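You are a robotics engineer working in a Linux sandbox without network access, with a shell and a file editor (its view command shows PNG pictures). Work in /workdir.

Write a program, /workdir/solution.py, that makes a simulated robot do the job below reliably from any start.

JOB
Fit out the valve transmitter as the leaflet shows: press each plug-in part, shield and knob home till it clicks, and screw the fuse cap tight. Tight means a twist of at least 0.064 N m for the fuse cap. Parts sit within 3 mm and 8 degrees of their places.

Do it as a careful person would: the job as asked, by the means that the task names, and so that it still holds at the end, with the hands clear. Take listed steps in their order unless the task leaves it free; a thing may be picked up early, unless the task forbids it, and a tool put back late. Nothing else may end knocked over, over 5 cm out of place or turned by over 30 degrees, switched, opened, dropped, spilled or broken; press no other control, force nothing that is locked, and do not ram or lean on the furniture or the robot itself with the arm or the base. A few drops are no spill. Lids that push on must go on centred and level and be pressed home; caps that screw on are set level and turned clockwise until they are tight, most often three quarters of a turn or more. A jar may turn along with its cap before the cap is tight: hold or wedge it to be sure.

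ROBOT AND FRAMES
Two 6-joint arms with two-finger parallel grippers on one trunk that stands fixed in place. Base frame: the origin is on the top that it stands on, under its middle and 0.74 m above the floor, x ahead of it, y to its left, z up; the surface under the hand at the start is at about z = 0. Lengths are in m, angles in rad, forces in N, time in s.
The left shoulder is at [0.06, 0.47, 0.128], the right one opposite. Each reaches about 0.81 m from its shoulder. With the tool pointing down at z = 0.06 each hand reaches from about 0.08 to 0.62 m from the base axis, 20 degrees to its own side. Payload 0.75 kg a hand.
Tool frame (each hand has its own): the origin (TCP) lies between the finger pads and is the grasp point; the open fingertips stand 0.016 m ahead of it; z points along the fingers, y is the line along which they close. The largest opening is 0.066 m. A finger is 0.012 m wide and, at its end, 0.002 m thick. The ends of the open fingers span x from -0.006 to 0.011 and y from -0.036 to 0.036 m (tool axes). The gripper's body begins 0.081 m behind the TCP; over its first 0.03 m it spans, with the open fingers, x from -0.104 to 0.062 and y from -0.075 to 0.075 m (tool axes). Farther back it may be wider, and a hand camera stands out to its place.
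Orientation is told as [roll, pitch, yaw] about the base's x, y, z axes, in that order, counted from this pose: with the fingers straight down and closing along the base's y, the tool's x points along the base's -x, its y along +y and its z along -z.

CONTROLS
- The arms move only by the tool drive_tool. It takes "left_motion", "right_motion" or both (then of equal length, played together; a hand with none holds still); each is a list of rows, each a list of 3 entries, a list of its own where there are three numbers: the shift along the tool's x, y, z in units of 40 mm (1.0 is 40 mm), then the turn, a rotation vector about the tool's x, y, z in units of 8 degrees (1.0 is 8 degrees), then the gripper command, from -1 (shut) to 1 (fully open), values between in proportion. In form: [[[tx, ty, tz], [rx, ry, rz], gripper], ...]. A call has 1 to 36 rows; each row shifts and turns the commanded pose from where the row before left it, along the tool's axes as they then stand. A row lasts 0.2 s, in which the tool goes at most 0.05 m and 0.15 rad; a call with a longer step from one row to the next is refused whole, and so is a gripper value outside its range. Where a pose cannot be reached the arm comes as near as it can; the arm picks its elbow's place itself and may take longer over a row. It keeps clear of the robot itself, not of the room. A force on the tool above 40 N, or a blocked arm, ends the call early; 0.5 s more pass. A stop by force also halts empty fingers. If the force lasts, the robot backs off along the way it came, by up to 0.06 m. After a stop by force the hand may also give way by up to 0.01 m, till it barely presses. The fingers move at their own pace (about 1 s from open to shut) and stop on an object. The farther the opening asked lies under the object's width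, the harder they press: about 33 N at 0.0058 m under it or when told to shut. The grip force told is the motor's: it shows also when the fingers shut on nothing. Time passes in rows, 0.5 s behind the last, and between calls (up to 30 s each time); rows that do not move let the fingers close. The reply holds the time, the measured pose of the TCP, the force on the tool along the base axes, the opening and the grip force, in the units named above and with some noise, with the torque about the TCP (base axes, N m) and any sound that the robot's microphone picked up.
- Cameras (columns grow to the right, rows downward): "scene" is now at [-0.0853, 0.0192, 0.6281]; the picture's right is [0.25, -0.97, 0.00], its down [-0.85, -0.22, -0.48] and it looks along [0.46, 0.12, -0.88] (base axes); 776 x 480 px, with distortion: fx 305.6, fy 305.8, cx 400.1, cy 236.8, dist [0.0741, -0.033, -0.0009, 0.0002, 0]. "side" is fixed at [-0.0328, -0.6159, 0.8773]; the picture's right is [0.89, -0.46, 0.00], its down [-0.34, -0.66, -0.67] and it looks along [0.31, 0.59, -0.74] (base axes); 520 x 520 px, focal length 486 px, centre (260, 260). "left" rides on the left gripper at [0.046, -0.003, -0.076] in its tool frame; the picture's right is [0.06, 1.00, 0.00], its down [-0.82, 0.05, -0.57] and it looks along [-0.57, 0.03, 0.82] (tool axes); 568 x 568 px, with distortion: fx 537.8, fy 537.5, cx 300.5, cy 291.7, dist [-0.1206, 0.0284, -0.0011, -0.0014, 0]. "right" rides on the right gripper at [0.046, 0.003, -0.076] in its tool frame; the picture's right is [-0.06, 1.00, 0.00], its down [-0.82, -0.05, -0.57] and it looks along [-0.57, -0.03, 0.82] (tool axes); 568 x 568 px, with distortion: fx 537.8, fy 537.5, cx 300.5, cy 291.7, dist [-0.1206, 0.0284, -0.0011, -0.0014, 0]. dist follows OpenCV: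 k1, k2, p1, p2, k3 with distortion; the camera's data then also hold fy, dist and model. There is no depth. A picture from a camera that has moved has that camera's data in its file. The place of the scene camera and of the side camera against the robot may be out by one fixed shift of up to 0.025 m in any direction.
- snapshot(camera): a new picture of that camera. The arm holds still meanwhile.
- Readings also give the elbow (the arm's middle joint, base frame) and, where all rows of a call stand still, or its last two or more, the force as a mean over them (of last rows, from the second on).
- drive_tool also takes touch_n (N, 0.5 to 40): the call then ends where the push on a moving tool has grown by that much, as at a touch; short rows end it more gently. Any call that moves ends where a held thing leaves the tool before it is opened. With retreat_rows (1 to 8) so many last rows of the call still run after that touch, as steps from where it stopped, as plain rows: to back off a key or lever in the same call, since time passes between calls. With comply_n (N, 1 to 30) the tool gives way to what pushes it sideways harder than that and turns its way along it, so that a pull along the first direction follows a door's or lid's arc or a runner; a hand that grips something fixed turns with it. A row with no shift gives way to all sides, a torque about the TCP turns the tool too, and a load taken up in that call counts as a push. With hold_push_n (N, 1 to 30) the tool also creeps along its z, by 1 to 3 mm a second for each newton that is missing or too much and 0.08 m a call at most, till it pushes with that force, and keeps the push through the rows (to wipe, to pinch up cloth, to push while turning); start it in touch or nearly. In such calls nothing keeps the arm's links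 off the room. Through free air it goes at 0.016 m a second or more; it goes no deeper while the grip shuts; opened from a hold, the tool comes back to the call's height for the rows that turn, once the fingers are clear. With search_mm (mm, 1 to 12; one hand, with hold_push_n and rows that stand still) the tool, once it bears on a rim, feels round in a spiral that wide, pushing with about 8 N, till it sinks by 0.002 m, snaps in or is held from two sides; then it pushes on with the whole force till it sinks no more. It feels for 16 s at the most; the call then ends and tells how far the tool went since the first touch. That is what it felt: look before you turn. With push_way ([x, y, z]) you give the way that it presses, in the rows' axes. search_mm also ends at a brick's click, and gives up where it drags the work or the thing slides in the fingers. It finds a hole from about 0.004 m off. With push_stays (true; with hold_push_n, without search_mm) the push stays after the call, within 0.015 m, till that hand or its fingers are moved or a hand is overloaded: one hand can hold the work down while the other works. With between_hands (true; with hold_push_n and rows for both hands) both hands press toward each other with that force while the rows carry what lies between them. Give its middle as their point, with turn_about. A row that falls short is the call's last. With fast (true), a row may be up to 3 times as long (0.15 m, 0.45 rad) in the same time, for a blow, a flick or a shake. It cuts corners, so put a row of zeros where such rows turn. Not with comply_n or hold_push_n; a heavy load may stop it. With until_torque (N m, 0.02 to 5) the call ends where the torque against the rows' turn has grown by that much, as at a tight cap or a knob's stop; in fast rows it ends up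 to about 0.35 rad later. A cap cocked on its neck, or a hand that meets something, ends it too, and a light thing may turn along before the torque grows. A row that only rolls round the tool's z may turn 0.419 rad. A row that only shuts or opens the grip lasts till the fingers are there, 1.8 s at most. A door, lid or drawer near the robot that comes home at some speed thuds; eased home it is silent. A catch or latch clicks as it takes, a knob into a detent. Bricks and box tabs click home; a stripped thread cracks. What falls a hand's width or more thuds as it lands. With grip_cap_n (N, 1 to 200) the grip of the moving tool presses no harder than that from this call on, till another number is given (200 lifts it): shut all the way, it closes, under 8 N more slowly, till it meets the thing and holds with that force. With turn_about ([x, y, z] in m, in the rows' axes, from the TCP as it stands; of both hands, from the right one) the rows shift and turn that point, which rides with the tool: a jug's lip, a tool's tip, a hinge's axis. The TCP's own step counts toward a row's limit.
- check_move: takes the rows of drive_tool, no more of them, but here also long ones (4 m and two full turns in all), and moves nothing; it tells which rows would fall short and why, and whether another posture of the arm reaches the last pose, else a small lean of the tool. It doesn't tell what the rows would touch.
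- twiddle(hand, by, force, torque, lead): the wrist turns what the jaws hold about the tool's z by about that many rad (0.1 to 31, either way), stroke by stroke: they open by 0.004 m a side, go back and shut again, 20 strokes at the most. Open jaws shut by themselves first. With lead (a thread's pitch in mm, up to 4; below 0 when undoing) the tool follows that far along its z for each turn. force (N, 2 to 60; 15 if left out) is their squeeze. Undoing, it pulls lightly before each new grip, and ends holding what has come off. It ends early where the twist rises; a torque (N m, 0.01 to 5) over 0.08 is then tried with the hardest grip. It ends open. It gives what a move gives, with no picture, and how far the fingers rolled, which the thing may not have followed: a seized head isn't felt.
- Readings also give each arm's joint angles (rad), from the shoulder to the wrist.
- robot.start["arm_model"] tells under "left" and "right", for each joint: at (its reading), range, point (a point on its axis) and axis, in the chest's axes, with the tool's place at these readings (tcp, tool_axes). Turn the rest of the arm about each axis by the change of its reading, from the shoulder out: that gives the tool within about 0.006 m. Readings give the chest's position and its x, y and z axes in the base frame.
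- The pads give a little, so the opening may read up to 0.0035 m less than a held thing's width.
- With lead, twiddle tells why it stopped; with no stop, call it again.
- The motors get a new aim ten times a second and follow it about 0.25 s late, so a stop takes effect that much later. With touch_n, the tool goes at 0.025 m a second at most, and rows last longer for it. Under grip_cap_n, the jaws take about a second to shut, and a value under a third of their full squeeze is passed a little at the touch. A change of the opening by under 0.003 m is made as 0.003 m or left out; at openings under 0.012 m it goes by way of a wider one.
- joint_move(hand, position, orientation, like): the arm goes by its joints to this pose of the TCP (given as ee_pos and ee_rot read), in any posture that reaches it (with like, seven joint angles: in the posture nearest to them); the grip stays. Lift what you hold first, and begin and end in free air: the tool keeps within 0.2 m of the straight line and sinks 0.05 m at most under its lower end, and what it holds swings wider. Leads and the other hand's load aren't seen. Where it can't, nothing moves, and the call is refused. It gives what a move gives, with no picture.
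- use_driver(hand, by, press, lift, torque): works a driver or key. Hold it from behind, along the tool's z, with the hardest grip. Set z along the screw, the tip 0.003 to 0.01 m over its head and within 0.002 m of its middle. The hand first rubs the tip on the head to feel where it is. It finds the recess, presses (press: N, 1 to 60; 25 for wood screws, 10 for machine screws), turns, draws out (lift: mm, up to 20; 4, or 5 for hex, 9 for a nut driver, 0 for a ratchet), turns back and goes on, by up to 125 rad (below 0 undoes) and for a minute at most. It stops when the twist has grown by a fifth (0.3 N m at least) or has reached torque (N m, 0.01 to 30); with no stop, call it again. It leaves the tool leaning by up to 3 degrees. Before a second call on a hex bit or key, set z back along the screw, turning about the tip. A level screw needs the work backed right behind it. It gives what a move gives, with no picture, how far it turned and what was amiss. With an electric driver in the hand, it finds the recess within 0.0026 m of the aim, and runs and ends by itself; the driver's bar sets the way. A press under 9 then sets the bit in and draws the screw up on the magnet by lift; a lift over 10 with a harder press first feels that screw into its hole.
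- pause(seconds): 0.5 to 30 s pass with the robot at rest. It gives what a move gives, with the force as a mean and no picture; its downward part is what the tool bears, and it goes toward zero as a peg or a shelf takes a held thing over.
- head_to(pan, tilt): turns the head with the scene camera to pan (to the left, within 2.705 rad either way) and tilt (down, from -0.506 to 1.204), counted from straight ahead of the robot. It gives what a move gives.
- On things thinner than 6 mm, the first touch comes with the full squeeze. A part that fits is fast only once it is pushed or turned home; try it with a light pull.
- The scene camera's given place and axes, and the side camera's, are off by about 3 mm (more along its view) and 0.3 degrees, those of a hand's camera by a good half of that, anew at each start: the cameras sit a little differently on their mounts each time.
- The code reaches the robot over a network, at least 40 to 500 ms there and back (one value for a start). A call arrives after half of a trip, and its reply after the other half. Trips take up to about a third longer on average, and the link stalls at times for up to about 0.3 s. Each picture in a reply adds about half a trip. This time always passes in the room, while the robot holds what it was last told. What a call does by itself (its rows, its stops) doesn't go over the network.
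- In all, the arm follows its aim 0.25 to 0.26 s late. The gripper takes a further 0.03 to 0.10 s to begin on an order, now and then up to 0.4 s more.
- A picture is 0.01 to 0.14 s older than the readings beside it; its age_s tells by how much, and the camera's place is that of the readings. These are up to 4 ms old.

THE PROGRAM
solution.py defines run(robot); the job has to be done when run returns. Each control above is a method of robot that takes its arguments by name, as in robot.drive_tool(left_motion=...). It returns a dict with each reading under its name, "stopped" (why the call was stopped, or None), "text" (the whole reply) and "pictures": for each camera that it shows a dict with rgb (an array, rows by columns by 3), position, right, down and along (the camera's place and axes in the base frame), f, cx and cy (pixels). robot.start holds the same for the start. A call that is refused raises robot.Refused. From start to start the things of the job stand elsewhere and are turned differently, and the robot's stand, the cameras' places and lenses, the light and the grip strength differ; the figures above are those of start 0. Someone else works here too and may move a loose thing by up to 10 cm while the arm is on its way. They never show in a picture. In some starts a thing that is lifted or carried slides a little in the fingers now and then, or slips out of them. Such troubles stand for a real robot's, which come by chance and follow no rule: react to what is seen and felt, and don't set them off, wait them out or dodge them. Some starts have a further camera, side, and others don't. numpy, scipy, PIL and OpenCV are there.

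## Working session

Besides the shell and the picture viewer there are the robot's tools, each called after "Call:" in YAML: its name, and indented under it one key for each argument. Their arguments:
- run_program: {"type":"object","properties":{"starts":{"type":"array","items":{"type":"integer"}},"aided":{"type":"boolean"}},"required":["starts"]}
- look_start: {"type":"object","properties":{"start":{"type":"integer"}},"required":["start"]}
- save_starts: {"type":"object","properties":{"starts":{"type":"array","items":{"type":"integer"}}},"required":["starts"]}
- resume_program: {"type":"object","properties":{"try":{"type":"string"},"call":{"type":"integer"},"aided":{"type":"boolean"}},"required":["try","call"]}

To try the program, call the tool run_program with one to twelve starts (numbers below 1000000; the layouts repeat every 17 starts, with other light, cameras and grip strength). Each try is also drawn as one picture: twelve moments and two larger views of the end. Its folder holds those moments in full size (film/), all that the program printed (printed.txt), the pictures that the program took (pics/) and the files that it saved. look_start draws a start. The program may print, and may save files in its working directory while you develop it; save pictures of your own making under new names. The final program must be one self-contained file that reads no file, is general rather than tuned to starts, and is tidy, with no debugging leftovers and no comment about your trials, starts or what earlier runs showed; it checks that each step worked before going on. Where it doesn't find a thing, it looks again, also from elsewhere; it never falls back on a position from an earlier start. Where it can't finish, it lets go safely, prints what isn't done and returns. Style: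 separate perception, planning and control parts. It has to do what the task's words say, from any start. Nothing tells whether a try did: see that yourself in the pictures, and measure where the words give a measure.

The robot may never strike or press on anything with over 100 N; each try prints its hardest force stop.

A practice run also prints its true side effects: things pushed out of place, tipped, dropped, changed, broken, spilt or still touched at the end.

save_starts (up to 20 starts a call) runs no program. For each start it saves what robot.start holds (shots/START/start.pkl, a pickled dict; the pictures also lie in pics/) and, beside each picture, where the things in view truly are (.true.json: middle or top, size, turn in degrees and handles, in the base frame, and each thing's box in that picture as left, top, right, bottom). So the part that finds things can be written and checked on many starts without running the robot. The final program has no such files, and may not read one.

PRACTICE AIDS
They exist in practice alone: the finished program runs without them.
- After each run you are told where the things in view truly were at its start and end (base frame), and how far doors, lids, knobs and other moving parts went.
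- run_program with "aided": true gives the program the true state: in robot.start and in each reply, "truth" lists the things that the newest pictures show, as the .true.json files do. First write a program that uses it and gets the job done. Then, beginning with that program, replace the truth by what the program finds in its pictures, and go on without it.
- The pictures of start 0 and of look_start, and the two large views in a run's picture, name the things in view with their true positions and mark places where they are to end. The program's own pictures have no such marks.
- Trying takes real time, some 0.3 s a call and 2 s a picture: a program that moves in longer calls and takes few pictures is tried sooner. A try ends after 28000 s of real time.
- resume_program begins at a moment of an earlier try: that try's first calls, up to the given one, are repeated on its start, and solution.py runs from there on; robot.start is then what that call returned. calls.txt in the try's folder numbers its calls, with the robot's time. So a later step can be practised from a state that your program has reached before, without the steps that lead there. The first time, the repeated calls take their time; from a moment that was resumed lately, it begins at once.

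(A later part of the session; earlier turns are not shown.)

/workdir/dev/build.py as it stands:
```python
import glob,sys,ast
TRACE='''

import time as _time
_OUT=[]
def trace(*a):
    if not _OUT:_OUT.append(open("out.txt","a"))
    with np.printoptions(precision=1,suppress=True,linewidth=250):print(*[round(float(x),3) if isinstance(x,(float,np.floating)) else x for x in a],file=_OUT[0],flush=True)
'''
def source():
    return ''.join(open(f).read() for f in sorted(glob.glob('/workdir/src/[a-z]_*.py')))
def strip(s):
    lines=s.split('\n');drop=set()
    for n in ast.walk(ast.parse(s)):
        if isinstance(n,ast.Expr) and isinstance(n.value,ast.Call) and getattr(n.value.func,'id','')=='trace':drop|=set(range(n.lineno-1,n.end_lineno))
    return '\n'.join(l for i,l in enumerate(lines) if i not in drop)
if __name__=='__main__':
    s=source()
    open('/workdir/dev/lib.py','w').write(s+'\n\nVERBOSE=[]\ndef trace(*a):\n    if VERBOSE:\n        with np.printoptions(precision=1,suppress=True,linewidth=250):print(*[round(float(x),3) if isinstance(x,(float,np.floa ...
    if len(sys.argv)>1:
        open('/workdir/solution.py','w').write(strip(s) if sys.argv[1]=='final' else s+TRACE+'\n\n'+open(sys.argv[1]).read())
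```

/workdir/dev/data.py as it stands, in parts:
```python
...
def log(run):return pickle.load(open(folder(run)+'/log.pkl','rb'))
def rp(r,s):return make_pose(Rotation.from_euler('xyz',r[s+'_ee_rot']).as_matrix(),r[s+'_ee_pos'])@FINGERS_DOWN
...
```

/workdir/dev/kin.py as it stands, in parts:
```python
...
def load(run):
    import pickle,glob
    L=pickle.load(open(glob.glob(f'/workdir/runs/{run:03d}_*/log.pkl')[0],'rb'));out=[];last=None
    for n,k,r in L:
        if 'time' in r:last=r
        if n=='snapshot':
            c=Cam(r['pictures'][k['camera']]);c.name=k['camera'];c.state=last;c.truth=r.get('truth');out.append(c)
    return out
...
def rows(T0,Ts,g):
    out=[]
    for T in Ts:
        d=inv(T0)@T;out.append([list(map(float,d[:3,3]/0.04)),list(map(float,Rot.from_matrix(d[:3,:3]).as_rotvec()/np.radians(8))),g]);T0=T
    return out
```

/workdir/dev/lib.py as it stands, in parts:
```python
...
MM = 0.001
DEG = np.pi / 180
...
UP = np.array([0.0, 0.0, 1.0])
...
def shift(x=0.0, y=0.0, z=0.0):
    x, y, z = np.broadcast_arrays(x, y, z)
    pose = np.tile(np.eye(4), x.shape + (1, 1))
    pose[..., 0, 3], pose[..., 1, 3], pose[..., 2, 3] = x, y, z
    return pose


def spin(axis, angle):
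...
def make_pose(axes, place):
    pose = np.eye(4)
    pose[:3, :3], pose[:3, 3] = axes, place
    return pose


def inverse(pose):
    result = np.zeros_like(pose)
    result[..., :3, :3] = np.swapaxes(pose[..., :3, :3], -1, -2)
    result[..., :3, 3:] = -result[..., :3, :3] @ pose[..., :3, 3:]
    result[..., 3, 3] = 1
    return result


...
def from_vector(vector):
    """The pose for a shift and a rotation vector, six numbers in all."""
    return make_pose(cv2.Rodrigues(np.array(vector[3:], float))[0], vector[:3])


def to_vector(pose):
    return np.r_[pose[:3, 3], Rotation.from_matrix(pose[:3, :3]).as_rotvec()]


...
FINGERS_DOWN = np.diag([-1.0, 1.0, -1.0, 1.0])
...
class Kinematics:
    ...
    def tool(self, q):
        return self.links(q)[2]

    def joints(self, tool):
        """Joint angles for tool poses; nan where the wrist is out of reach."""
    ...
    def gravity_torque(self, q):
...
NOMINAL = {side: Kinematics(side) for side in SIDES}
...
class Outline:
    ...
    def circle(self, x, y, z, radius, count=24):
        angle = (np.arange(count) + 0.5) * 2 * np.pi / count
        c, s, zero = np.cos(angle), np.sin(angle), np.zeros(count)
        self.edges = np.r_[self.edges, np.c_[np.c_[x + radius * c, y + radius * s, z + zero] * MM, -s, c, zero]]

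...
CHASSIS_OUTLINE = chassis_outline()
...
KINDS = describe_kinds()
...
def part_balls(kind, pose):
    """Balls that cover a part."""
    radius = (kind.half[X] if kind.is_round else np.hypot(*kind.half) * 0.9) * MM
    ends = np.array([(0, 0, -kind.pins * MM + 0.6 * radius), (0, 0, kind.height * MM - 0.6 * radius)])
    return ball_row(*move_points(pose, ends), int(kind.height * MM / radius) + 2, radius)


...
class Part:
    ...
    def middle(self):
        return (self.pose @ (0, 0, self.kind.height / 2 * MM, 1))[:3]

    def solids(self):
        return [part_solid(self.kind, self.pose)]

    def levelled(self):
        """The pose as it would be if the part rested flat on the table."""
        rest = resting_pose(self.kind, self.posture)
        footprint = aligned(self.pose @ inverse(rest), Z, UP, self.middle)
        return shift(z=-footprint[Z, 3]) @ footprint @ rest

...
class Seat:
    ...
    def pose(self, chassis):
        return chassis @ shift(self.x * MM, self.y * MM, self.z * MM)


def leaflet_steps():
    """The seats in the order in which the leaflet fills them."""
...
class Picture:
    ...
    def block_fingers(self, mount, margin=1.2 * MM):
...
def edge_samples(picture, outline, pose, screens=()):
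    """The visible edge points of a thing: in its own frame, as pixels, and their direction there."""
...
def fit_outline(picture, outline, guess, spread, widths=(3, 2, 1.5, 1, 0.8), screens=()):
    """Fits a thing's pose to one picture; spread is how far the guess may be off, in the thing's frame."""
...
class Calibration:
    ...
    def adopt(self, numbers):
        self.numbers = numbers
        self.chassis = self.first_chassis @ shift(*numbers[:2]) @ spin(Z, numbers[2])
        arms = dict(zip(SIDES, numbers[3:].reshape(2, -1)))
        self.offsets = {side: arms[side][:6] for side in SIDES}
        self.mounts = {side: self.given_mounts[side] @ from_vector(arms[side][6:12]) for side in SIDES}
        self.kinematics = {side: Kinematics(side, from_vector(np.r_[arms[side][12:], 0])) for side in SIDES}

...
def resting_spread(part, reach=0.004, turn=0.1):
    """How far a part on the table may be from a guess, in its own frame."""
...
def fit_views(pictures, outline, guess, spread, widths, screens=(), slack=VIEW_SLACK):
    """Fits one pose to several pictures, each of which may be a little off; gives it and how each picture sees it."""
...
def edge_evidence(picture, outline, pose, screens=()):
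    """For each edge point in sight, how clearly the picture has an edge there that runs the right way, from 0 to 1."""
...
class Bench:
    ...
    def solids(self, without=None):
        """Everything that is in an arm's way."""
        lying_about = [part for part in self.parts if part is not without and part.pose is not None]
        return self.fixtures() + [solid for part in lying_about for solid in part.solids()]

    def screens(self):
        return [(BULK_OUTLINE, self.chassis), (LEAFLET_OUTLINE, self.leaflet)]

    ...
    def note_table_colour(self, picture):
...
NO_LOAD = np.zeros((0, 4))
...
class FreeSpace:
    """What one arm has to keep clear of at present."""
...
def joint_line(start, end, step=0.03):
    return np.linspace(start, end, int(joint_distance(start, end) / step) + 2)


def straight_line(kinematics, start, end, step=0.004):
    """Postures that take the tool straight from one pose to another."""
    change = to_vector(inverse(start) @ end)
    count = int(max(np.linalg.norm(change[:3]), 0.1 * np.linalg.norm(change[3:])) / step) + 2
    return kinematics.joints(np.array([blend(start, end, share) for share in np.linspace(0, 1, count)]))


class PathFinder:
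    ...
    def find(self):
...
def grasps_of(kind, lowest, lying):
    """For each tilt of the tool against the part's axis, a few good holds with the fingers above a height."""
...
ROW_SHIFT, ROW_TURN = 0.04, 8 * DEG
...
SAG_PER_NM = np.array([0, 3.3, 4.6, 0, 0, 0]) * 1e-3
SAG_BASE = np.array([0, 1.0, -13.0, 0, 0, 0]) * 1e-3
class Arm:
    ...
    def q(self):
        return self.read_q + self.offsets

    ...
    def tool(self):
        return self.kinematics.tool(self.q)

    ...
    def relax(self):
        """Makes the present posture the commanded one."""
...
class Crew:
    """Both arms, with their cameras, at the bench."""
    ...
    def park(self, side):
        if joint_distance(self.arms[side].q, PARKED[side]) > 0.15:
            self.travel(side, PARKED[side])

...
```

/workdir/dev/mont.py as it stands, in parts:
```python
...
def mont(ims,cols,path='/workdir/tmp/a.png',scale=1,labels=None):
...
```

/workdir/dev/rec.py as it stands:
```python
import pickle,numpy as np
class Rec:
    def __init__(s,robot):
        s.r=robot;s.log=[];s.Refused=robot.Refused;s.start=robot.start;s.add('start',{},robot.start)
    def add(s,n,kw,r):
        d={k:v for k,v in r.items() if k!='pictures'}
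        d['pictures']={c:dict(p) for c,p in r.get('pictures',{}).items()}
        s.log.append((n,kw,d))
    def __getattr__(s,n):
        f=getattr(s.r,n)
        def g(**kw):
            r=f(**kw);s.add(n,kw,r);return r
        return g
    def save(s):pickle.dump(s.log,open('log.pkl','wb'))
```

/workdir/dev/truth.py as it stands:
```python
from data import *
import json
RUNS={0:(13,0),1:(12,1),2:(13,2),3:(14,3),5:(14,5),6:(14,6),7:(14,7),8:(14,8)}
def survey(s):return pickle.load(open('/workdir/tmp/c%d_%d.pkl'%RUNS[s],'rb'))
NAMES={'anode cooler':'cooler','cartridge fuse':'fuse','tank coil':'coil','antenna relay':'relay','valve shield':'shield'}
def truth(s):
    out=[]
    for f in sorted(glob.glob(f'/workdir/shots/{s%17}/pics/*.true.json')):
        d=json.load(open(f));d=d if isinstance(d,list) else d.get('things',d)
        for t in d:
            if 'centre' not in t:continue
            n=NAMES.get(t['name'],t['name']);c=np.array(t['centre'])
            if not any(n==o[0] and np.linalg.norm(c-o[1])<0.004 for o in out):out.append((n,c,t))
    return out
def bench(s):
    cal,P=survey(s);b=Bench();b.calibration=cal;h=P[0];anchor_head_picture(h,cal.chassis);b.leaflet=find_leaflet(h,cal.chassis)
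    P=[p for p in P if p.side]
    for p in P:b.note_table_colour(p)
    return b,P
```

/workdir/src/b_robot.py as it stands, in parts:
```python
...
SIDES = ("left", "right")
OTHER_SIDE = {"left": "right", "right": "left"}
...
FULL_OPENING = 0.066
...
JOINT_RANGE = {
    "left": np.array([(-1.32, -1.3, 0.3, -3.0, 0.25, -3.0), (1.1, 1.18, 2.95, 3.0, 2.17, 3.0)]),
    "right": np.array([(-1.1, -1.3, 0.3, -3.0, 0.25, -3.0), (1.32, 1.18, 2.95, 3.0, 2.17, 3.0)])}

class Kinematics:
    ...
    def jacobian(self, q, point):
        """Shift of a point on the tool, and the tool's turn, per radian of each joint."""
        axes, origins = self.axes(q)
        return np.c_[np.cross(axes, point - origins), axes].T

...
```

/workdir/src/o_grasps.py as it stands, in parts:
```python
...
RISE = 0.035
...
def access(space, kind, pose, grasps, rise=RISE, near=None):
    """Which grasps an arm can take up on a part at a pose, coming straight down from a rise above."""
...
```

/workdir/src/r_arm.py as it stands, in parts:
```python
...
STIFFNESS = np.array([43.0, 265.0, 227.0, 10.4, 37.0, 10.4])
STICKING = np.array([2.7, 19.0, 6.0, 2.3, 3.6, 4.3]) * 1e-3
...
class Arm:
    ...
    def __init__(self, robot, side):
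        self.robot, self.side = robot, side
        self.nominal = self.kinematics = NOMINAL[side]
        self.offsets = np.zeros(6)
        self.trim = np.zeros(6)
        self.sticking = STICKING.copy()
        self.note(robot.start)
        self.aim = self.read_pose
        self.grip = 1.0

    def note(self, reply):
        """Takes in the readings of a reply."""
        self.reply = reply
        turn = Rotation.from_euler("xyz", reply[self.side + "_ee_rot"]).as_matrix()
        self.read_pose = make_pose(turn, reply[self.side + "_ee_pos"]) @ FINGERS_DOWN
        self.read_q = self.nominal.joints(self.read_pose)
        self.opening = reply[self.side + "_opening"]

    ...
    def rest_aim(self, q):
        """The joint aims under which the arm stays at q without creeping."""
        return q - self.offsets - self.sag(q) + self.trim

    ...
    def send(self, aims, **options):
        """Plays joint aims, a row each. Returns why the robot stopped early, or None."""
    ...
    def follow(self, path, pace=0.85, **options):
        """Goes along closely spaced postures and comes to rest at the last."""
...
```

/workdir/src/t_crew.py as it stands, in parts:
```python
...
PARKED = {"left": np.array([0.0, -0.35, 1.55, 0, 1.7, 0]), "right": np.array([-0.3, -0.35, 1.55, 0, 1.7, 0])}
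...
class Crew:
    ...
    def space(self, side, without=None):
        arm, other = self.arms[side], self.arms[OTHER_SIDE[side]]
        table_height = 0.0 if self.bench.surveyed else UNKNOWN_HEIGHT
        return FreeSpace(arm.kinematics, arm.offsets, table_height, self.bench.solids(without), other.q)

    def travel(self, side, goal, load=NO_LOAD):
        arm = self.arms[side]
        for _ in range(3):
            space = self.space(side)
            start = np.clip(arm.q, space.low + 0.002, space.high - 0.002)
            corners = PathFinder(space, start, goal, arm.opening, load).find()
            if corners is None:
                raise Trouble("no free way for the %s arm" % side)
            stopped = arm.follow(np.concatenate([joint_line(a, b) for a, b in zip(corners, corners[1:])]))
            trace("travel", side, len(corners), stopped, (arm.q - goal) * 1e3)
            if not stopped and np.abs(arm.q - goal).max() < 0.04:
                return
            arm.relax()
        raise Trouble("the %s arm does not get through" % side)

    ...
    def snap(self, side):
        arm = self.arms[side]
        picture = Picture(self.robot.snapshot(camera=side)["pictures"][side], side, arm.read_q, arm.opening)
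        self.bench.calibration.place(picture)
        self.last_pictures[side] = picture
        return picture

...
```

```bash
cd /workdir; cat > dev/x5.py <<'E'
def run(robot):
    c=Crew(robot)
    for s,a in c.arms.items():a.relax();c.park(s)
    for s,sg in (('left',-1),('right',1)):
      a=c.arms[s]
      for sh,el in((-0.6,2.3),(0,1.9),(0.5,1.6),(1.0,0.9)):
        q0=a.q.copy();q0[1:]=(sh,el,0,np.pi-sh-el,0);path=list(joint_line(a.q,q0,0.3))[1:];n=len(path)
        ws=np.arange(1.0,1.9,0.04)
        path+=[np.r_[sg*w,q0[1:]] for w in np.r_[0.3,0.6,0.8,ws]]
        P=a.nominal.tool(np.array(path));rows=[];aim=a.aim
        for p in P:
            st=to_vector(inverse(aim)@p);rows.append([(st[:3]/ROW_SHIFT).tolist(),(st[3:]/ROW_TURN).tolist(),1]);aim=p
        r=robot.check_move(**{s+'_motion':rows[:36]})
        trace(s,sh,el,'row of w=1.0:',n+4,'end',P[-1][:3,3]*1e3,r['text'][:330])
E
python dev/build.py dev/x5.py
```

```text
(no output)
```

Call:
run_program:
  starts: [4]

```text
start 4: the program ran to its end; ended at 13 s after 12 calls; force stops 0; side effects: none; picture: runs/015_start4/film.png
truly, at the start (base frame, m): anode cooler middle [0.388, 0.266, 0.009], turned -55.0 degrees; anode cooler middle [0.123, 0.346, 0.009], turned 68.0 degrees; cartridge fuse middle [0.2, -0.262, 0.019], turned -118.0 degrees; output valve middle [0.454, 0.239, 0.018], turned 2.0 degrees; output valve middle [0.478, 0.356, 0.018], turned -37.0 degrees; tank coil middle [0.443, 0.053, 0.015], turned -178.0 degrees; antenna relay middle [0.138, 0.214, 0.014], turned -97.0 degrees; small valve middle [0.347, -0.143, 0.01], turned 2.0 degrees; valve shield middle [0.453, -0.037, 0.016], turned -93.0 degrees; small valve middle [0.279, -0.333, 0.011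], turned 100.0 degrees; valve shield middle [0.366, -0.3, 0.016], turned -140.0 degrees; small valve middle [0.441, -0.199, 0.01], turned 89.0 degrees; valve shield middle [0.475, -0.416, 0.016], turned -76.0 degrees; red crystal middle [0.146, -0.085, 0.005], turned -175.0 degrees; yellow crystal middle [0.417, -0.409, 0.005], turned 6.0 degrees; blue crystal middle [0.455, -0.108, 0.005], turned -54.0 degrees
truly, at the end (base frame, m): anode cooler middle [0.388, 0.266, 0.009], turned -55.0 degrees; anode cooler middle [0.123, 0.346, 0.009], turned 68.0 degrees; cartridge fuse middle [0.2, -0.262, 0.019], turned -118.0 degrees; output valve middle [0.454, 0.239, 0.018], turned 2.0 degrees; output valve middle [0.478, 0.356, 0.018], turned -37.0 degrees; tank coil middle [0.443, 0.053, 0.015], turned -178.0 degrees; antenna relay middle [0.138, 0.214, 0.014], turned -97.0 degrees; small valve middle [0.347, -0.143, 0.01], turned 2.0 degrees; valve shield middle [0.453, -0.037, 0.016], turned -93.0 degrees; small valve middle [0.279, -0.333, 0.011], turned 100.0 degrees; valve shield middle [0.366, -0.3, 0.016], turned -140.0 degrees; small valve middle [0.441, -0.199, 0.01], turned 89.0 degrees; valve shield middle [0.475, -0.416, 0.016], turned -76.0 degrees; red crystal middle [0.146, -0.085, 0.005], turned -175.0 degrees; yellow crystal middle [0.417, -0.409, 0.005], turned 6.0 degrees; blue crystal middle [0.455, -0.108, 0.005], turned -54.0 degrees
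```

```bash
cd /workdir; cat runs/015*/out.txt
```

```text
travel left 2 None [ 2.2 -3.5  3.  -3.1 -0.8 -0.2]
travel right 2 None [ 2.5 -1.  -0.4 -0.4 -3.   1.4]
left -0.6 2.3 row of w=1.0: 8 end [  6.1 301.2 170.9] left hand would fall short: row 17, 18, 19, 20, 21, 22, 23, 24, 25, 26, 27, 28, 29, 30 (row 17: the arm would meet the robot's body; short by 0.004 m and 0.017 rad; no clear posture reaches the last pose from here; it does with the tool turned by [-0.244, 0.471, 0.0] rad about the base axes)
left 0 1.9 row of w=1.0: 7 end [-44.5 142.8 131.3] left hand would fall short: row 16, 17, 18, 19, 20, 21, 22, 23, 24, 25, 26, 27, 28, 29 (row 16: the arm would meet the robot's body; short by 0.006 m and 0.017 rad; no clear posture reaches the last pose from here)
left 0.5 1.6 row of w=1.0: 9 end [-78.5  36.5  11.6] left hand would fall short: row 18, 19, 20, 21, 22, 23, 24, 25, 26, 27, 28, 29, 30, 31 (row 18: the arm would meet the robot's body; short by 0.009 m and 0.017 rad; no clear posture reaches the last pose from here)
left 1.0 0.9 row of w=1.0: 12 end [-113.   -71.5  -56.7] left hand would fall short: row 21, 22, 23, 24, 25, 26, 27, 28, 29, 30, 31, 32, 33, 34 (row 21: the arm would meet the robot's body; short by 0.012 m and 0.017 rad; no clear posture reaches the last pose from here)
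right -0.6 2.3 row of w=1.0: 8 end [   6.1 -301.2  170.9] right hand would fall short: row 17, 18, 19, 20, 21, 22, 23, 24, 25, 26, 27, 28, 29, 30 (row 17: the arm would meet the robot's body; short by 0.004 m and 0.017 rad; no clear posture reaches the last pose from here; it does with the tool turned by [0.244, 0.471, 0.0] rad about the base axes)
right 0 1.9 row of w=1.0: 7 end [ -44.5 -142.8  131.3] right hand would fall short: row 16, 17, 18, 19, 20, 21, 22, 23, 24, 25, 26, 27, 28, 29 (row 16: the arm would meet the robot's body; short by 0.006 m and 0.017 rad; no clear posture reaches the last pose from here)
right 0.5 1.6 row of w=1.0: 9 end [-78.5 -36.5  11.6] right hand would fall short: row 18, 19, 20, 21, 22, 23, 24, 25, 26, 27, 28, 29, 30, 31 (row 18: the arm would meet the robot's body; short by 0.009 m and 0.017 rad; no clear posture reaches the last pose from here)
right 1.0 0.9 row of w=1.0: 12 end [-113.    71.5  -56.7] right hand would fall short: row 21, 22, 23, 24, 25, 26, 27, 28, 29, 30, 31, 32, 33, 34 (row 21: the arm would meet the robot's body; short by 0.012 m and 0.017 rad; no clear posture reaches the last pose from here)
```

```bash
cd /workdir/dev && export OMP_NUM_THREADS=1 OPENBLAS_NUM_THREADS=1; python - <<'E'
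from truth import *
np.set_printoptions(precision=2,suppress=True,linewidth=200)
b,P=bench(6);b.parts=pickle.load(open(f'/workdir/tmp/d6.pkl','rb'))[0];cal=b.calibration
part=[p for p in b.parts if p.kind.name=='output valve' and p.middle[0]<0.11 and p.middle[1]>0.2][0]
print(part.pose,part.levelled(),cal.offsets['left'])
for t in(90,100,110,120):
    T=part.levelled()@shift(z=0.035)@spin(Y,-t*DEG)@FINGERS_DOWN;print(T[:3,2:].T,cal.kinematics['left'].joints(T))
print(pickle.load(open('/workdir/runs/014_start6/log.pkl','rb'))[0][2]['arm_model']['left']['range'])
E
```

```text
[[ 0.    0.24 -0.97  0.14]
 [ 0.   -0.97 -0.24  0.25]
 [-1.    0.   -0.    0.02]
 [ 0.    0.    0.    1.  ]] [[ 0.    0.24 -0.97  0.14]
 [ 0.   -0.97 -0.24  0.25]
 [-1.    0.   -0.    0.02]
 [ 0.    0.    0.    1.  ]] [ 0.01  0.   -0.   -0.03  0.01 -0.05]
[[ 0.    0.   -1.  ]
 [ 0.1   0.24  0.02]] [-1.39 -0.12  2.5   0.    0.77  1.5 ]
[[-0.17 -0.04 -0.98]
 [ 0.1   0.24  0.02]] [-1.24 -0.11  2.5  -0.25  0.78  1.83]
[[-0.33 -0.08 -0.94]
 [ 0.1   0.24  0.02]] [-1.1  -0.06  2.49 -0.46  0.85  2.12]
[[-0.48 -0.12 -0.87]
 [ 0.1   0.24  0.02]] [-0.97  0.01  2.48 -0.61  0.95  2.36]
[[-3.05433, 3.05433], [-1.81514, 1.22173], [0.0, 0.0], [0.03491, 3.10669], [-3.05433, 3.05433], [-1.8326, 2.19911], [-3.05433, 3.05433]]
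```

```bash
cd /workdir/dev && export OMP_NUM_THREADS=1 OPENBLAS_NUM_THREADS=1; python - <<'E'
from truth import *
np.set_printoptions(precision=2,suppress=True,linewidth=200)
b,P=bench(6);b.parts=pickle.load(open(f'/workdir/tmp/d6.pkl','rb'))[0];cal=b.calibration
part=[p for p in b.parts if p.kind.name=='output valve' and p.middle[0]<0.11 and p.middle[1]>0.2][0]
k=part.kind;G=grasps_of(k,-4,True);tau=np.degrees(np.arctan2(-G.poses[:,0,2],-G.poses[:,2,2]))
for t in(-100,-90,-50,0):
    m=abs(tau-t)<1;print(t,G.poses[m][:,[0,2],3].T*1e3,G.costs[m])
m=abs(tau+100)<1
print(cal.kinematics['left'].joints(part.pose@G.poses[m]))
E
```

```text
-100 [[-1.  -1.  -1.  -1. ]
 [47.  57.5 60.5 69.5]] [2.3  2.19 2.17 2.49]
-90 [[ 0.   0.   0.   0.   0.   0. ]
 [36.5 47.  57.5 60.5 69.5 80. ]] [2.52 2.16 2.06 2.04 2.33 5.55]
-50 [[ 0.   0.   0.   0.  -4.  -6.  -5. ]
 [24.5 35.  45.5 56.  63.5 68.  78.5]] [2.9  1.73 1.67 1.56 1.55 1.59 2.34]
0 [] []
[[-1.3  -0.11  2.5  -0.24  0.77  1.77]
 [-1.34 -0.11  2.5  -0.24  0.76  1.73]
 [-1.36 -0.11  2.5  -0.25  0.76  1.72]
 [-1.4  -0.11  2.5  -0.25  0.76  1.68]]
```

```bash
cd /workdir && export OMP_NUM_THREADS=1 OPENBLAS_NUM_THREADS=1
python - <<'E'
s=open('src/b_robot.py').read()
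s=s.replace("(-1.32, -1.3,","(-1.335, -1.3,").replace("(1.32, 1.18,","(1.335, 1.18,")
open('src/b_robot.py','w').write(s)
s=open('src/r_arm.py').read()
s+='''
    def go_straight(self, tool, pace=0.4, **options):
        path = straight_line(self.kinematics, self.tool, tool)
        if np.isnan(path).any():
            return "out of reach"
        return self.follow(path, pace, **options)

    def miss(self, tool, point):
        """How far a point on the tool, given in its frame, is from where it would be at that tool pose; and the turn."""
        error = to_vector(shift(*-point) @ inverse(tool) @ self.tool @ shift(*point))
        return np.r_[tool[:3, :3] @ error[:3], tool[:3, :3] @ error[3:]]

    def settle(self, tool, point=np.zeros(3), tolerance=0.0006, tries=6):
        """Nudges the joints until a point on the tool is in place; says whether it got there."""
        goal = self.kinematics.joints(tool)
        for attempt in range(tries + 1):
            miss = self.miss(tool, point)
            trace("   settle", miss * 1e3, (self.q - goal) * 1e3)
            if np.linalg.norm(miss * (1, 1, 0.6, 0.04, 0.04, 0.02)) < tolerance:
                return True
            if attempt == tries or np.isnan(goal).any():
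                return False
            before = self.q
            error = goal - before
            heading = np.where(np.abs(error) > 0.0008, np.sign(error), 0)
            ways = (heading > 0).astype(int), np.arange(6)
            aim = self.rest_aim(goal) + heading * self.nudges[ways]
            if self.send([self.rest_aim(goal), aim, aim, aim, self.rest_aim(goal)]):
                self.relax()
                continue
            short = heading * (goal - self.q)
            self.nudges[ways] = np.clip(self.nudges[ways] + 0.6 * short + 0.15 * STICKING * (short > 0.8 * np.abs(error)) * np.abs(heading),
                                        -STICKING, 2.5 * STICKING)
            trace("      nudges", self.nudges.ravel() * 1e3)

    def set_grip(self, opening, **options):
        """Opens or closes the fingers; an opening of 0 grips."""
        self.grip = float(np.clip(2 * opening / FULL_OPENING - 1, -1, 1))
        self.note(self.robot.drive_tool(**{self.side + "_motion": [[[0.0] * 3, [0.0] * 3, self.grip]]}, **options))

    def pushing_aim(self, q, point, force, heading):
        """Joint aims under which the arm, at q and moving along heading, exerts a force at a point."""
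        torque = self.kinematics.jacobian(q, point)[:3].T @ force
        return self.rest_aim(q) + torque / STIFFNESS + heading * self.sticking
'''
s=s.replace("        self.sticking = STICKING.copy()\n","        self.sticking = STICKING.copy()\n        self.nudges = np.array([STICKING, STICKING])\n")
open('src/r_arm.py','w').write(s)
s=open('src/t_crew.py').read()
s=s.replace("        self.last_pictures[side] = picture\n","        self.bench.note_table_colour(picture)\n        self.last_pictures[side] = picture\n")
s=s.replace("def travel(self, side, goal, load=NO_LOAD):","def travel(self, side, goal, load=NO_LOAD, without=None):").replace("space = self.space(side)\n            start","space = self.space(side, without)\n            start")
open('src/t_crew.py','w').write(s)
E
cat > dev/state.py <<'E'
import pickle,numpy as np
def load_survey(ns,robot,s):
    import sys;sys.path.insert(0,'/workdir/dev');import truth
    b,P=truth.bench(s);F=pickle.load(open(f'/workdir/tmp/d{s}.pkl','rb'))[0]
    c=ns['Crew'](robot);cal=ns['Calibration'](b.calibration.given_mounts,b.calibration.first_chassis);cal.adopt(b.calibration.numbers);cal.sightings=b.calibration.sightings
    c.bench.calibration=cal;c.bench.leaflet=b.leaflet;c.bench.surveyed=True;c.bench.table_colours=b.table_colours
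    c.bench.parts=[ns['Part'](ns['KINDS'][p.kind.name],p.pose,p.posture,p.score) for p in F]
    for side,a in c.arms.items():a.offsets=cal.offsets[side];a.kinematics=cal.kinematics[side];a.relax()
    return c
E
cat > dev/x6.py <<'E'
import sys;sys.path.insert(0,'/workdir/dev')
from rec import Rec
import state
def shot(name,p,items):
    im=cv2.resize((255*(p.rgb/255)**0.7).astype('u1'),None,fx=1,fy=1);im[p.blocked]=im[p.blocked]//2+np.array([0,0,60],'u1')
    for o,W,col in items:
        for u in edge_samples(p,o,W)[1]:cv2.circle(im,tuple(np.round(u*16).astype(int)),14,col,-1,cv2.LINE_AA,4)
    cv2.imwrite(name+'.png',im[...,::-1])
def say(a,tag):
    r=a.reply;tx=r['text'];i=min([tx.find(w) for w in('sound','click','heard') if w in tx],default=-1)
    trace(tag,'t',r['time'],'F',np.array(r.get(a.side+'_mean force',r[a.side+'_force'])),'open',a.opening*1e3,r[a.side+'_grasp_force'],r['stopped'],tx[max(i-20,0):i+120].replace('\n',' | ') if i>=0 else '')
def do(c,seat,n):
    b=c.bench;k=KINDS[seat.kind];best=(np.inf,)
    low=seat.depth+2 if k.name in('coil','output valve','small valve','relay','fuse') or 'crystal' in k.name else 3
    G=grasps_of(k,low,k.lies)
    for part in [p for p in b.parts if p.kind is k and p.posture!='fitted']:
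        for side in SIDES:
            a=c.arms[side];sp=FreeSpace(a.kinematics,a.offsets,0,b.solids(part),PARKED[OTHER_SIDE[side]])
            A=access(sp,k,part.levelled(),G);B=access(sp,k,seat.pose(b.chassis),G,seat.depth*MM+0.015);cost=A.costs+B.costs+G.costs;i=cost.argmin()
            if cost[i]<best[0]:best=(cost[i],side,part,G[i],A.poses[i],A.openings[i],B.poses[i],B.openings[i])
    if len(best)==1:trace('NONE',k.name);return
    _,side,part,g,src,op,dst,op2=best;a=c.arms[side];trace('=====',k.name,side,best[0],to_vector(g.poses)*1e3,op*1e3,op2*1e3)
    c.park(OTHER_SIDE[side]);a.set_grip(op);part.pose=src
    c.travel(side,a.kinematics.joints(shift(z=RISE)@src@g.poses),without=part)
    p=c.snap(side);pose,seen=fit_views([p],k.outline,src,resting_spread(part,0.002,0.04),(3,2,1.4,1),b.screens())
    shot(f'{n}a',p,[(k.outline,seen[0],(0,255,0))]);trace('refit',to_vector(inverse(src)@pose)*1e3,edge_evidence(p,k.outline,seen[0]).mean())
    part.pose=pose;part.pose=shift(z=pose[2,3]-part.levelled()[2,3])@part.levelled();T=part.pose@g.poses
    a.go_straight(shift(z=0.006)@T);a.settle(shift(z=0.006)@T,tolerance=0.001);a.go_straight(T,0.2);a.settle(T,tolerance=0.001,tries=3);say(a,'down')
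    a.set_grip(0);say(a,'shut');H=inverse(a.tool)@part.pose;trace('moved by closing',a.miss(T,np.zeros(3))*1e3)
    a.go_straight(shift(z=RISE+0.01)@T);say(a,'lifted')
    def inhand(tag,H):
        p=c.snap(side);p.opening=g.widths;p.block_fingers(b.calibration.mounts[side])
        f=fit_outline(p,k.outline,a.tool@H,[0.002,0.001,0.002,0.02,0.05,1e-4 if k.is_round else 0.02],(8,5,3,2,1.5,1.2))
        trace(tag,'inhand',to_vector(inverse(a.tool@H)@f.pose)*1e3,'vs plan',to_vector(g.poses@inverse(a.tool)@f.pose)*1e3,f.agreement,f.count,'sd',np.sqrt(np.diag(np.linalg.inv(f.information+np.diag([1e4]*3+[100]*3))))*1e3)
        return p,inverse(a.tool)@f.pose
    p,H=inhand('lift',H);shot(f'{n}b',p,[(k.outline,a.tool@H,(0,255,0))])
    load=part_balls(k,H);hover=shift(z=seat.depth*MM+0.003)@dst
    c.travel(side,a.kinematics.joints(shift(z=0.012)@hover@inverse(H)),load,without=part)
    a.go_straight(hover@inverse(H),0.2);a.settle(hover@inverse(H),H[:3,3])
    p,H=inhand('hover',H);f=fit_outline(p,CHASSIS_OUTLINE,b.chassis,[0.001]*3+[0.003]*3,(3,2,1.5,1),[(k.outline,a.tool@H)]+[(o.kind.outline,o.pose) for o in b.parts if o.posture=='fitted'])
    fix=f.pose@inverse(b.chassis);trace('chassis',((fix@dst)-dst)[:3,3]*1e3,f.agreement,f.count);shot(f'{n}c',p,[(k.outline,a.tool@H,(0,255,0)),(CHASSIS_OUTLINE,f.pose,(255,0,255))])
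    if f.count>60 and f.agreement>0.5:dst=fix@dst;hover=fix@hover
    a.settle(hover@inverse(H),H[:3,3]);say(a,'hover')
    def where(tag):trace(tag,to_vector(inverse(dst)@a.tool@H)*np.r_[1e3,1e3,1e3,1e3,1e3,1e3]);say(a,'     ')
    a.go_straight(shift(z=0.003)@dst@inverse(H),0.12);where('lowered')
    if k.name!='fuse cap':
      q=a.kinematics.joints(dst@inverse(H));head=np.sign(q-a.kinematics.joints(shift(z=0.003)@dst@inverse(H)))
      for F in(0,5,10,15,20,25,30):
        q0=a.nominal.joints(a.aim);aim=a.pushing_aim(q,dst[:3,3],-F*UP,head);st=a.send([(q0+aim)/2,aim,aim,aim]);where('push %d'%F)
        if 'click' in a.reply['text'] or st:break
      q0=a.nominal.joints(a.aim);a.send(list(np.linspace(q0,a.rest_aim(q),5)[1:])+[a.rest_aim(q)]);where('eased')
    else:
      q=a.kinematics.joints(dst@inverse(H));head=np.sign(q-a.kinematics.joints(shift(z=0.003)@dst@inverse(H)));aim=a.pushing_aim(q,dst[:3,3],-2*UP,head);a.send([aim]*4);where('rest');a.send([a.rest_aim(a.q)]*2)
    a.set_grip(op2);say(a,'open');part.pose=dst;part.posture='fitted'
    a.go_straight(shift(z=seat.depth*MM+0.015)@a.tool)
    p=c.snap(side);shot(f'{n}d',p,[(k.outline,dst,(0,255,0))])
def run(robot):
    robot=Rec(robot)
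    try:
        c=state.load_survey(globals(),robot,7);S=leaflet_steps()
        for n in STEPS:
            try:do(c,S[n],n)
            except Trouble as e:trace('TROUBLE',e);break
    finally:robot.save()
STEPS=[0,1,3]
E
python dev/build.py dev/x6.py; tail -2 runs/014_start7/calls.txt | cut -c1-200
```

```text
110 292.5 s snapshot
111 300.5 s drive_tool
```

Call:
resume_program:
  try: "runs/014_start7"
  call: 111

```text
start 7: the program crashed; ended at 388 s after 46 calls; force stops 1, the hardest at 40 N; side effects: none; picture: runs/016_start7/film.png
truly, at the start (base frame, m): anode cooler middle [0.193, 0.178, 0.009], turned -111.0 degrees; anode cooler middle [0.593, 0.36, 0.009], turned -121.0 degrees; cartridge fuse middle [0.262, -0.468, 0.019], turned 165.0 degrees; output valve middle [0.488, 0.125, 0.018], turned -31.0 degrees; output valve middle [0.179, 0.001, 0.018], turned 17.0 degrees; tank coil middle [0.131, 0.261, 0.015], turned -173.0 degrees; antenna relay middle [0.516, 0.403, 0.014], turned 135.0 degrees; small valve middle [0.494, -0.251, 0.01], turned -154.0 degrees; valve shield middle [0.425, -0.234, 0.016], turned -110.0 degrees; small valve middle [0.53, -0.342, 0.01], turned 113.0 degrees; valve shield middle [0.147, -0.296, 0.016], turned 89.0 degrees; small valve middle [0.345, -0.432, 0.01], turned 2.0 degrees; valve shield middle [0.492, -0.108, 0.016], turned 57.0 degrees; red crystal middle [0.384, -0.357, 0.005], turned -50.0 degrees; yellow crystal middle [0.143, -0.193, 0.005], turned -105.0 degrees; blue crystal middle [0.465, -0.451, 0.005], turned 93.0 degrees
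truly, at the end (base frame, m): anode cooler middle [0.193, 0.178, 0.009], turned -111.0 degrees; anode cooler middle [0.593, 0.36, 0.009], turned -121.0 degrees; cartridge fuse middle [0.262, -0.468, 0.019], turned 165.0 degrees; output valve middle [0.488, 0.125, 0.018], turned -31.0 degrees; output valve middle [0.179, 0.001, 0.018], turned 17.0 degrees; tank coil middle [0.397, -0.129, 0.084], turned 56.0 degrees; antenna relay middle [0.516, 0.403, 0.014], turned 135.0 degrees; small valve middle [0.494, -0.251, 0.01], turned -154.0 degrees; valve shield middle [0.425, -0.234, 0.016], turned -110.0 degrees; small valve middle [0.53, -0.342, 0.01], turned 113.0 degrees; valve shield middle [0.147, -0.296, 0.016], turned 89.0 degrees; small valve middle [0.345, -0.432, 0.01], turned 2.0 degrees; valve shield middle [0.492, -0.108, 0.016], turned 57.0 degrees; red crystal middle [0.384, -0.357, 0.005], turned -50.0 degrees; yellow crystal middle [0.143, -0.193, 0.005], turned -105.0 degrees; blue crystal middle [0.465, -0.451, 0.005], turned 93.0 degrees
Traceback (most recent call last):
  File "solution.py", line 1956, in run
    try:do(c,S[n],n)
        ~~^^^^^^^^^^
  File "solution.py", line 1932, in do
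    c.travel(side,a.kinematics.joints(shift(z=0.012)@hover@inverse(H)),load,without=part)
    ~~~~~~~~^^^^^^^^^^^^^^^^^^^^^^^^^^^^^^^^^^^^^^^^^^^^^^^^^^^^^^^^^^^^^^^^^^^^^^^^^^^^^
  File "solution.py", line 1788, in travel
    corners = PathFinder(space, start, goal, arm.opening, load).find()
  File "solution.py", line 1401, in find
    if self.is_free(start, goal):
       ~~~~~~~~~~~~^^^^^^^^^^^^^
  File "solution.py", line 1388, in is_free
    line = joint_line(a, b)
  File "solution.py", line 1368, in joint_line
    return np.linspace(start, end, int(joint_distance(start, end) / step) + 2)
                                   ~~~^^^^^^^^^^^^^^^^^^^^^^^^^^^^^^^^^^^
ValueError: cannot convert float NaN to integer
```

```bash
cd /workdir; grep -v nudges runs/016*/out.txt | cut -c1-210
```

```text
===== coil left 3.708 [  -7.     0.    58.     0.  2094.4    0. ] 47.0 47.0
travel left 2 None [-1.7  6.4 -2.2  3.   2.3  1.1]
refit [ 0.6 -0.2  0.1  0.6  3.1 -0. ] 0.475
   settle [-0.1  1.1 -1.6  5.7  3.9 -2.7] [ 1.1  6.9 -0.1  3.2  0.6  1.5]
   settle [ 0.5  0.5  0.4 -0.7 -3.7  1.4] [ 1.5 -3.9  1.6  1.9 -1.5 -1. ]
   settle [-1.3  1.6 -1.  -0.1  1.4 -3.6] [ 0.8 -0.5  6.6 -0.1 -3.   6.2]
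   settle [-1.8  1.3 -0.4  4.1  4.4 -0.9] [-1.3 -0.5  4.8  0.1  1.4 -1. ]
   settle [-0.2  0.5 -0.2 -0.8 -0.9  0. ] [ 0.8 -1.2  2.5 -0.2 -2.   1.7]
down t 320.7 F [ 0.8 -0.9  1.1] open 46.9 0.1 None 
shut t 322.0 F [ 1.7 -0.7  2.9] open 28.7 33.1 None 
moved by closing [-0.3  0.6 -0.2 -0.8 -0.8  0. ]
lifted t 324.0 F [ 0.3  0.3 -0.2] open 28.5 33.1 None 
lift inhand [ 1.8  0.1 -0.6 -7.2 39.3 -0.1] vs plan [ 1.6 -0.5 -0.4 -7.2 40.   0.8] 0.732 52 sd [  0.9   0.3   0.2   7.6  20.1 100. ]
travel left 3 None [-0.5 -7.  -3.2  9.9  2.5 -5.2]
   settle [ 0.7  0.6  3.6  0.6 -8.6  1.4] [-0.2 -8.9  3.2  7.2 -2.3 -1.8]
   settle [ 0.5  0.3  3.9 -1.2 -7.7 -0.6] [-0.1 -7.6  0.9  5.2 -0.1 -0.8]
   settle [ 0.4 -0.  -1.2  3.5 -1.3 -2.6] [-0.   5.5 -8.7  5.9  4.  -4.1]
   settle [-0.3  0.3 -2.   1.3 -1.2 -4.2] [ 0.1  3.   0.1 -0.3  2.3  5.2]
   settle [ 0.3  0.6 -1.5  6.3  0.7  0.1] [ 0.1  2.9 -4.1  7.5  2.3 -7. ]
   settle [ 1.   0.2 -1.   2.6 -3.   2.7] [-0.1  0.7 -0.2  4.1 -3.3 -1.1]
   settle [ 1.2  0.  -0.5  0.5 -3.1  2.5] [ 0.4  0.8 -0.7  1.9 -3.   0.6]
hover inhand [ 0.   0.   0.1 -4.3 -5.9  0. ] vs plan [  1.6  -0.4  -0.3 -11.5  34.2   0.9] 0.802 53 sd [  0.8   0.3   0.2   8.5  19.5 100. ]
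chassis [0. 0. 0.] 0.0 0
   settle [ 1.2  0.  -0.4 -4.1  2.6  2.5] [ 2.3  2.4 -0.2 -6.7 -0.9  3.8]
   settle [ 0.7  0.6 -1.5  4.4 -6.1 -1.6] [-0.2  0.9 -0.4  6.7 -0.5  1.7]
   settle [ 0.4  0.1  0.9  1.  -7.  -4. ] [-0.2 -0.1 -4.7  5.8  2.8  0.8]
   settle [ 0.5  0.3  0.9  2.6 -5.5 -1.4] [-0.3 -0.8 -4.   7.5  1.5 -3. ]
   settle [ 0.6  1.4 -2.2  7.2  1.   1.4] [ 1.   1.2  0.9  6.5  0.8 -4.6]
   settle [ 0.3  0.   2.4  0.6 -7.6 -0.1] [-1.2 -5.4  0.5  6.3 -1.7 -1.2]
   settle [-0.1 -0.   2.  -0.6 -5.5 -2.8] [-0.6 -3.2 -1.2  3.5  1.5  0.7]
hover t 353.1 F [-4.7  3.7 -2. ] open 28.3 33.4 None 
lowered [-0.1  0.3 13.   2.  -6.3 -0.8]
      t 355.3 F [-3.5  5.2  4.7] open 28.3 32.5 None 
push 0 [  0.9   0.3  13.    4.6 -17.8  -3.5]
      t 356.8 F [ 3.2  1.8 11.1] open 28.3 33.5 None 
push 5 [-0.6  0.2  7.  31.3 17.5 -8. ]
      t 358.2 F [ 5.3 -8.1 14.9] open 28.3 33.0 None ilt: [0.042, 0.852] | heard: snap
push 10 [ -2.6   1.7   6.5  59.2  51.  -12.1]
      t 359.7 F [  5.2 -12.7  21.7] open 28.5 33.5 None 
push 15 [ -6.    3.9   4.   98.7  91.7 -22.3]
      t 361.2 F [  2.9 -15.5  28.2] open 29.3 33.0 None 
push 20 [-33.3   3.9 -32.  111.2 215.7 -64.6]
      t 362.8 F [-1.2 -2.1 24.1] open 0.0 20.7 stopped in row 4 (left hand): the force on the tool passed its limit at 40 N (the readings are from after the stop); the commanded pose is now the measured one 
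eased [-1.   2.5  8.1 10.2 -8.8  8. ]
      t 364.4 F [-0.5  2.5 -3.1] open 0.0 21.0 None ilt: [0.042, 0.852] | heard: pop | stops so far: 1, the hardest at 40 N
open t 365.9 F [-2.   3.6 -2.4] open 47.1 0.7 None 
===== output valve right 4.218 [    9.      0.     60.     -0.  -2181.7    -0. ] 52.0 52.0
travel left 2 None [ 47.8 -38.6  29.2 -42.7 -13.7  27.9]
travel left 2 None [ 2.6  5.   7.2 -3.1 -1.7  3.9]
travel right 2 None [ -4.5  -0.5   6.7   8.3   0.7 -16.3]
refit [-0.4 -1.   0.2 -1.5  0.3  0. ] 0.633
   settle [   7.   -25.8   45.9 2994.7  947.9   -0.5] [-289.6    nan    nan    nan    nan    nan]
   settle [   7.   -25.8   51.9 2994.7  947.9   -0.5] [-289.6    nan    nan    nan    nan    nan]
down t 385.9 F [ 0.3 -0.4  0.2] open 52.1 0.2 None 
shut t 387.7 F [-0.1 -0.1 -0.5] open 0.0 24.7 None 
moved by closing [   6.8  -25.8   51.8 2994.6  944.8   -3.1]
lifted t 387.7 F [-0.1 -0.1 -0.5] open 0.0 24.7 None 
lift inhand [-3.2  0.7  1.8 15.5 95.7  0.1] vs plan [  -30.7    -0.8    91.5     3.2 -3047.4    19.1] 0.574 151 sd [ 0.4  0.2  0.6  3.5  5.7 97.5]
```

```bash
cd /workdir/dev; export OMP_NUM_THREADS=1; python - <<'E'
from data import *
np.set_printoptions(precision=1,suppress=True,linewidth=200)
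L=log(16);s='left';K=NOMINAL[s];aim=None
for i,(n,kw,r) in enumerate(L):
    if n=='joint_move' and kw['hand']==s:aim=make_pose(Rotation.from_euler('xyz',kw['orientation']).as_matrix(),kw['position'])@FINGERS_DOWN
    if n=='drive_tool' and s+'_motion' in kw:
        for t,w,g in kw[s+'_motion']:aim=aim@from_vector(np.r_[np.array(t)*ROW_SHIFT,np.array(w)*ROW_TURN])
        T=rp(r,s);q=K.joints(T);d=K.joints(aim)-q+SAG_BASE+SAG_PER_NM*K.gravity_torque(q)
        tau=-K.jacobian(q,T[:3,3]).T@np.r_[r[s+'_force'],r[s+'_torque']]
        if 348<r['time']<362:print(r['time'],'q',q,'d',d*1e3,'tau',np.round(tau,2)*10,'F',r[s+'_force'],r[s+'_torque'])
        if 358<r['time']<358.5:print(r['text'])
E
```

```text
348.1 q [-0.8  0.9  0.8 -1.1  1.   1.5] d [ 0.3  0.8  4.  -7.5 -1.5  3. ] tau [-8.5 -2.9  6.   0.2  9.3 -0.3] F [4.0, -4.0, -0.3] [0.06, -0.02, -0.05]
349.7 q [-0.8  0.9  0.8 -1.1  1.   1.5] d [-1.  -1.2 -0.9 -6.5 -0.8  4.6] tau [ 0.1 -9.4 -4.8 -1.7  0.5  0.1] F [0.3, -0.5, -1.4] [-0.01, 0.02, -0.01]
351.4 q [-0.8  0.9  0.8 -1.1  1.   1.5] d [ 1.2  5.4 -0.5 -6.3  1.7  1.2] tau [ 0.6 -7.6 -5.  -1.5  0.4  0.2] F [-0.6, 0.3, -1.3] [-0.08, -0.05, 0.18]
353.1 q [-0.8  0.9  0.8 -1.1  1.   1.5] d [ 0.6  3.2  1.3 -3.5 -1.5 -0.7] tau [ 12.1 -11.5 -14.7  -3.4  -9.2   0.2] F [-4.7, 3.7, -2.0] [-0.08, -0.05, 0.2]
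355.3 q [-0.8  0.9  0.9 -1.2  1.   1.6] d [-1.8 11.3  8.1 -3.7 -9.2 13.7] tau [ 1.3 30.2  8.7  5.4 -9.   1.4] F [-3.5, 5.2, 4.7] [0.03, 0.13, 0.05]
356.8 q [-0.8  0.9  0.9 -1.2  1.   1.6] d [ -5.8  32.7  12.2   7.5 -14.5   6.9] tau [-19.6  68.5  39.9  13.4   1.9   1.3] F [2.7, 1.8, 10.9] [0.32, 0.18, -0.24]
358.2 q [-0.8  0.9  0.9 -1.1  1.   1.6] d [ 3.  50.2 13.3 40.   2.1  6.5] tau [ 4.9 90.9 64.9 27.5 11.2  2.1] F [3.9, -7.5, 13.9] [-0.13, 0.32, -0.1]
time: 358.2
left_ee_pos: [0.4133, -0.1094, 0.1258]
left_ee_rot: [0.161, -1.108, -1.977]
left_force: [3.9, -7.5, 13.9]
left_mean force: [5.35, -8.1, 14.93]
left_torque: [-0.13, 0.32, -0.1]
left_opening: 0.0283
left_grasp_force: 33.0
left_joint angles: [0.799, 0.887, 0.0, 0.878, 1.147, 0.974, -1.576]
left_elbow: [0.2481, 0.2758, 0.2718]
right_ee_pos: [0.3305, -0.5563, 0.3471]
right_ee_rot: [-0.015, -0.257, -0.297]
right_force: [-0.1, 0.4, 0.7]
right_mean force: [0.01, -0.17, 0.03]
right_torque: [0.01, 0.02, 0.03]
right_opening: 0.0659
right_grasp_force: 0.0
right_joint angles: [-0.298, -0.347, 0.0, 1.543, -0.016, 1.689, -0.003]
right_elbow: [0.0161, -0.4559, 0.4297]
left joints allow a turn about the tool's z of: [1.396, -4.538]
chest position: [0.0, 0.0, 0.1279]
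chest axes: [[1.0, 0.0, 0.0002], [0.0, 1.0, 0.0], [-0.0002, 0.0, 1.0]]
head pan, tilt: [0.042, 0.852]
heard: snap
359.7 q [-0.8  0.9  0.9 -1.1  1.   1.6] d [ 9.7 68.7 28.6 65.4 10.4 19.9] tau [ 17.3 141.7 101.3  44.5  18.4   4.4] F [4.6, -12.5, 21.6] [-0.31, 0.57, 0.01]
361.2 q [-0.8  0.9  0.9 -1.   1.   1.6] d [16.4 87.7 39.5 84.  19.6 21.3] tau [ 25.8 190.5 139.3  57.6  31.    4.4] F [6.2, -18.1, 28.6] [-0.47, 0.49, 0.21]
```

```bash
cd /workdir/dev; export OMP_NUM_THREADS=1; cat > v.py <<'E'
import sys,glob,cv2
from mont import *
d=sorted(glob.glob('/workdir/runs/%s*'%sys.argv[1]))[0];F=[f for p in sys.argv[4:] for f in sorted(glob.glob(d+'/'+p+'.png'))]
mont([cv2.imread(f)[...,::-1] for f in F],int(sys.argv[2]),scale=float(sys.argv[3]),labels=[f.split('/')[-1][:-4] for f in F])
E
python v.py 016 4 0.7 '0?'; python - <<'E'
from data import *
L=log(16);print([k for k in L[-1][2] if not k.startswith(('left','right'))],[(r.get('heard'),r['time']) for n,k,r in L if 'heard' in r.get('text','')])
E
```

```text
['stopped', 'text', 'taken', 'pictures'] [('snap', 358.2), ('pop', 364.4)]
```

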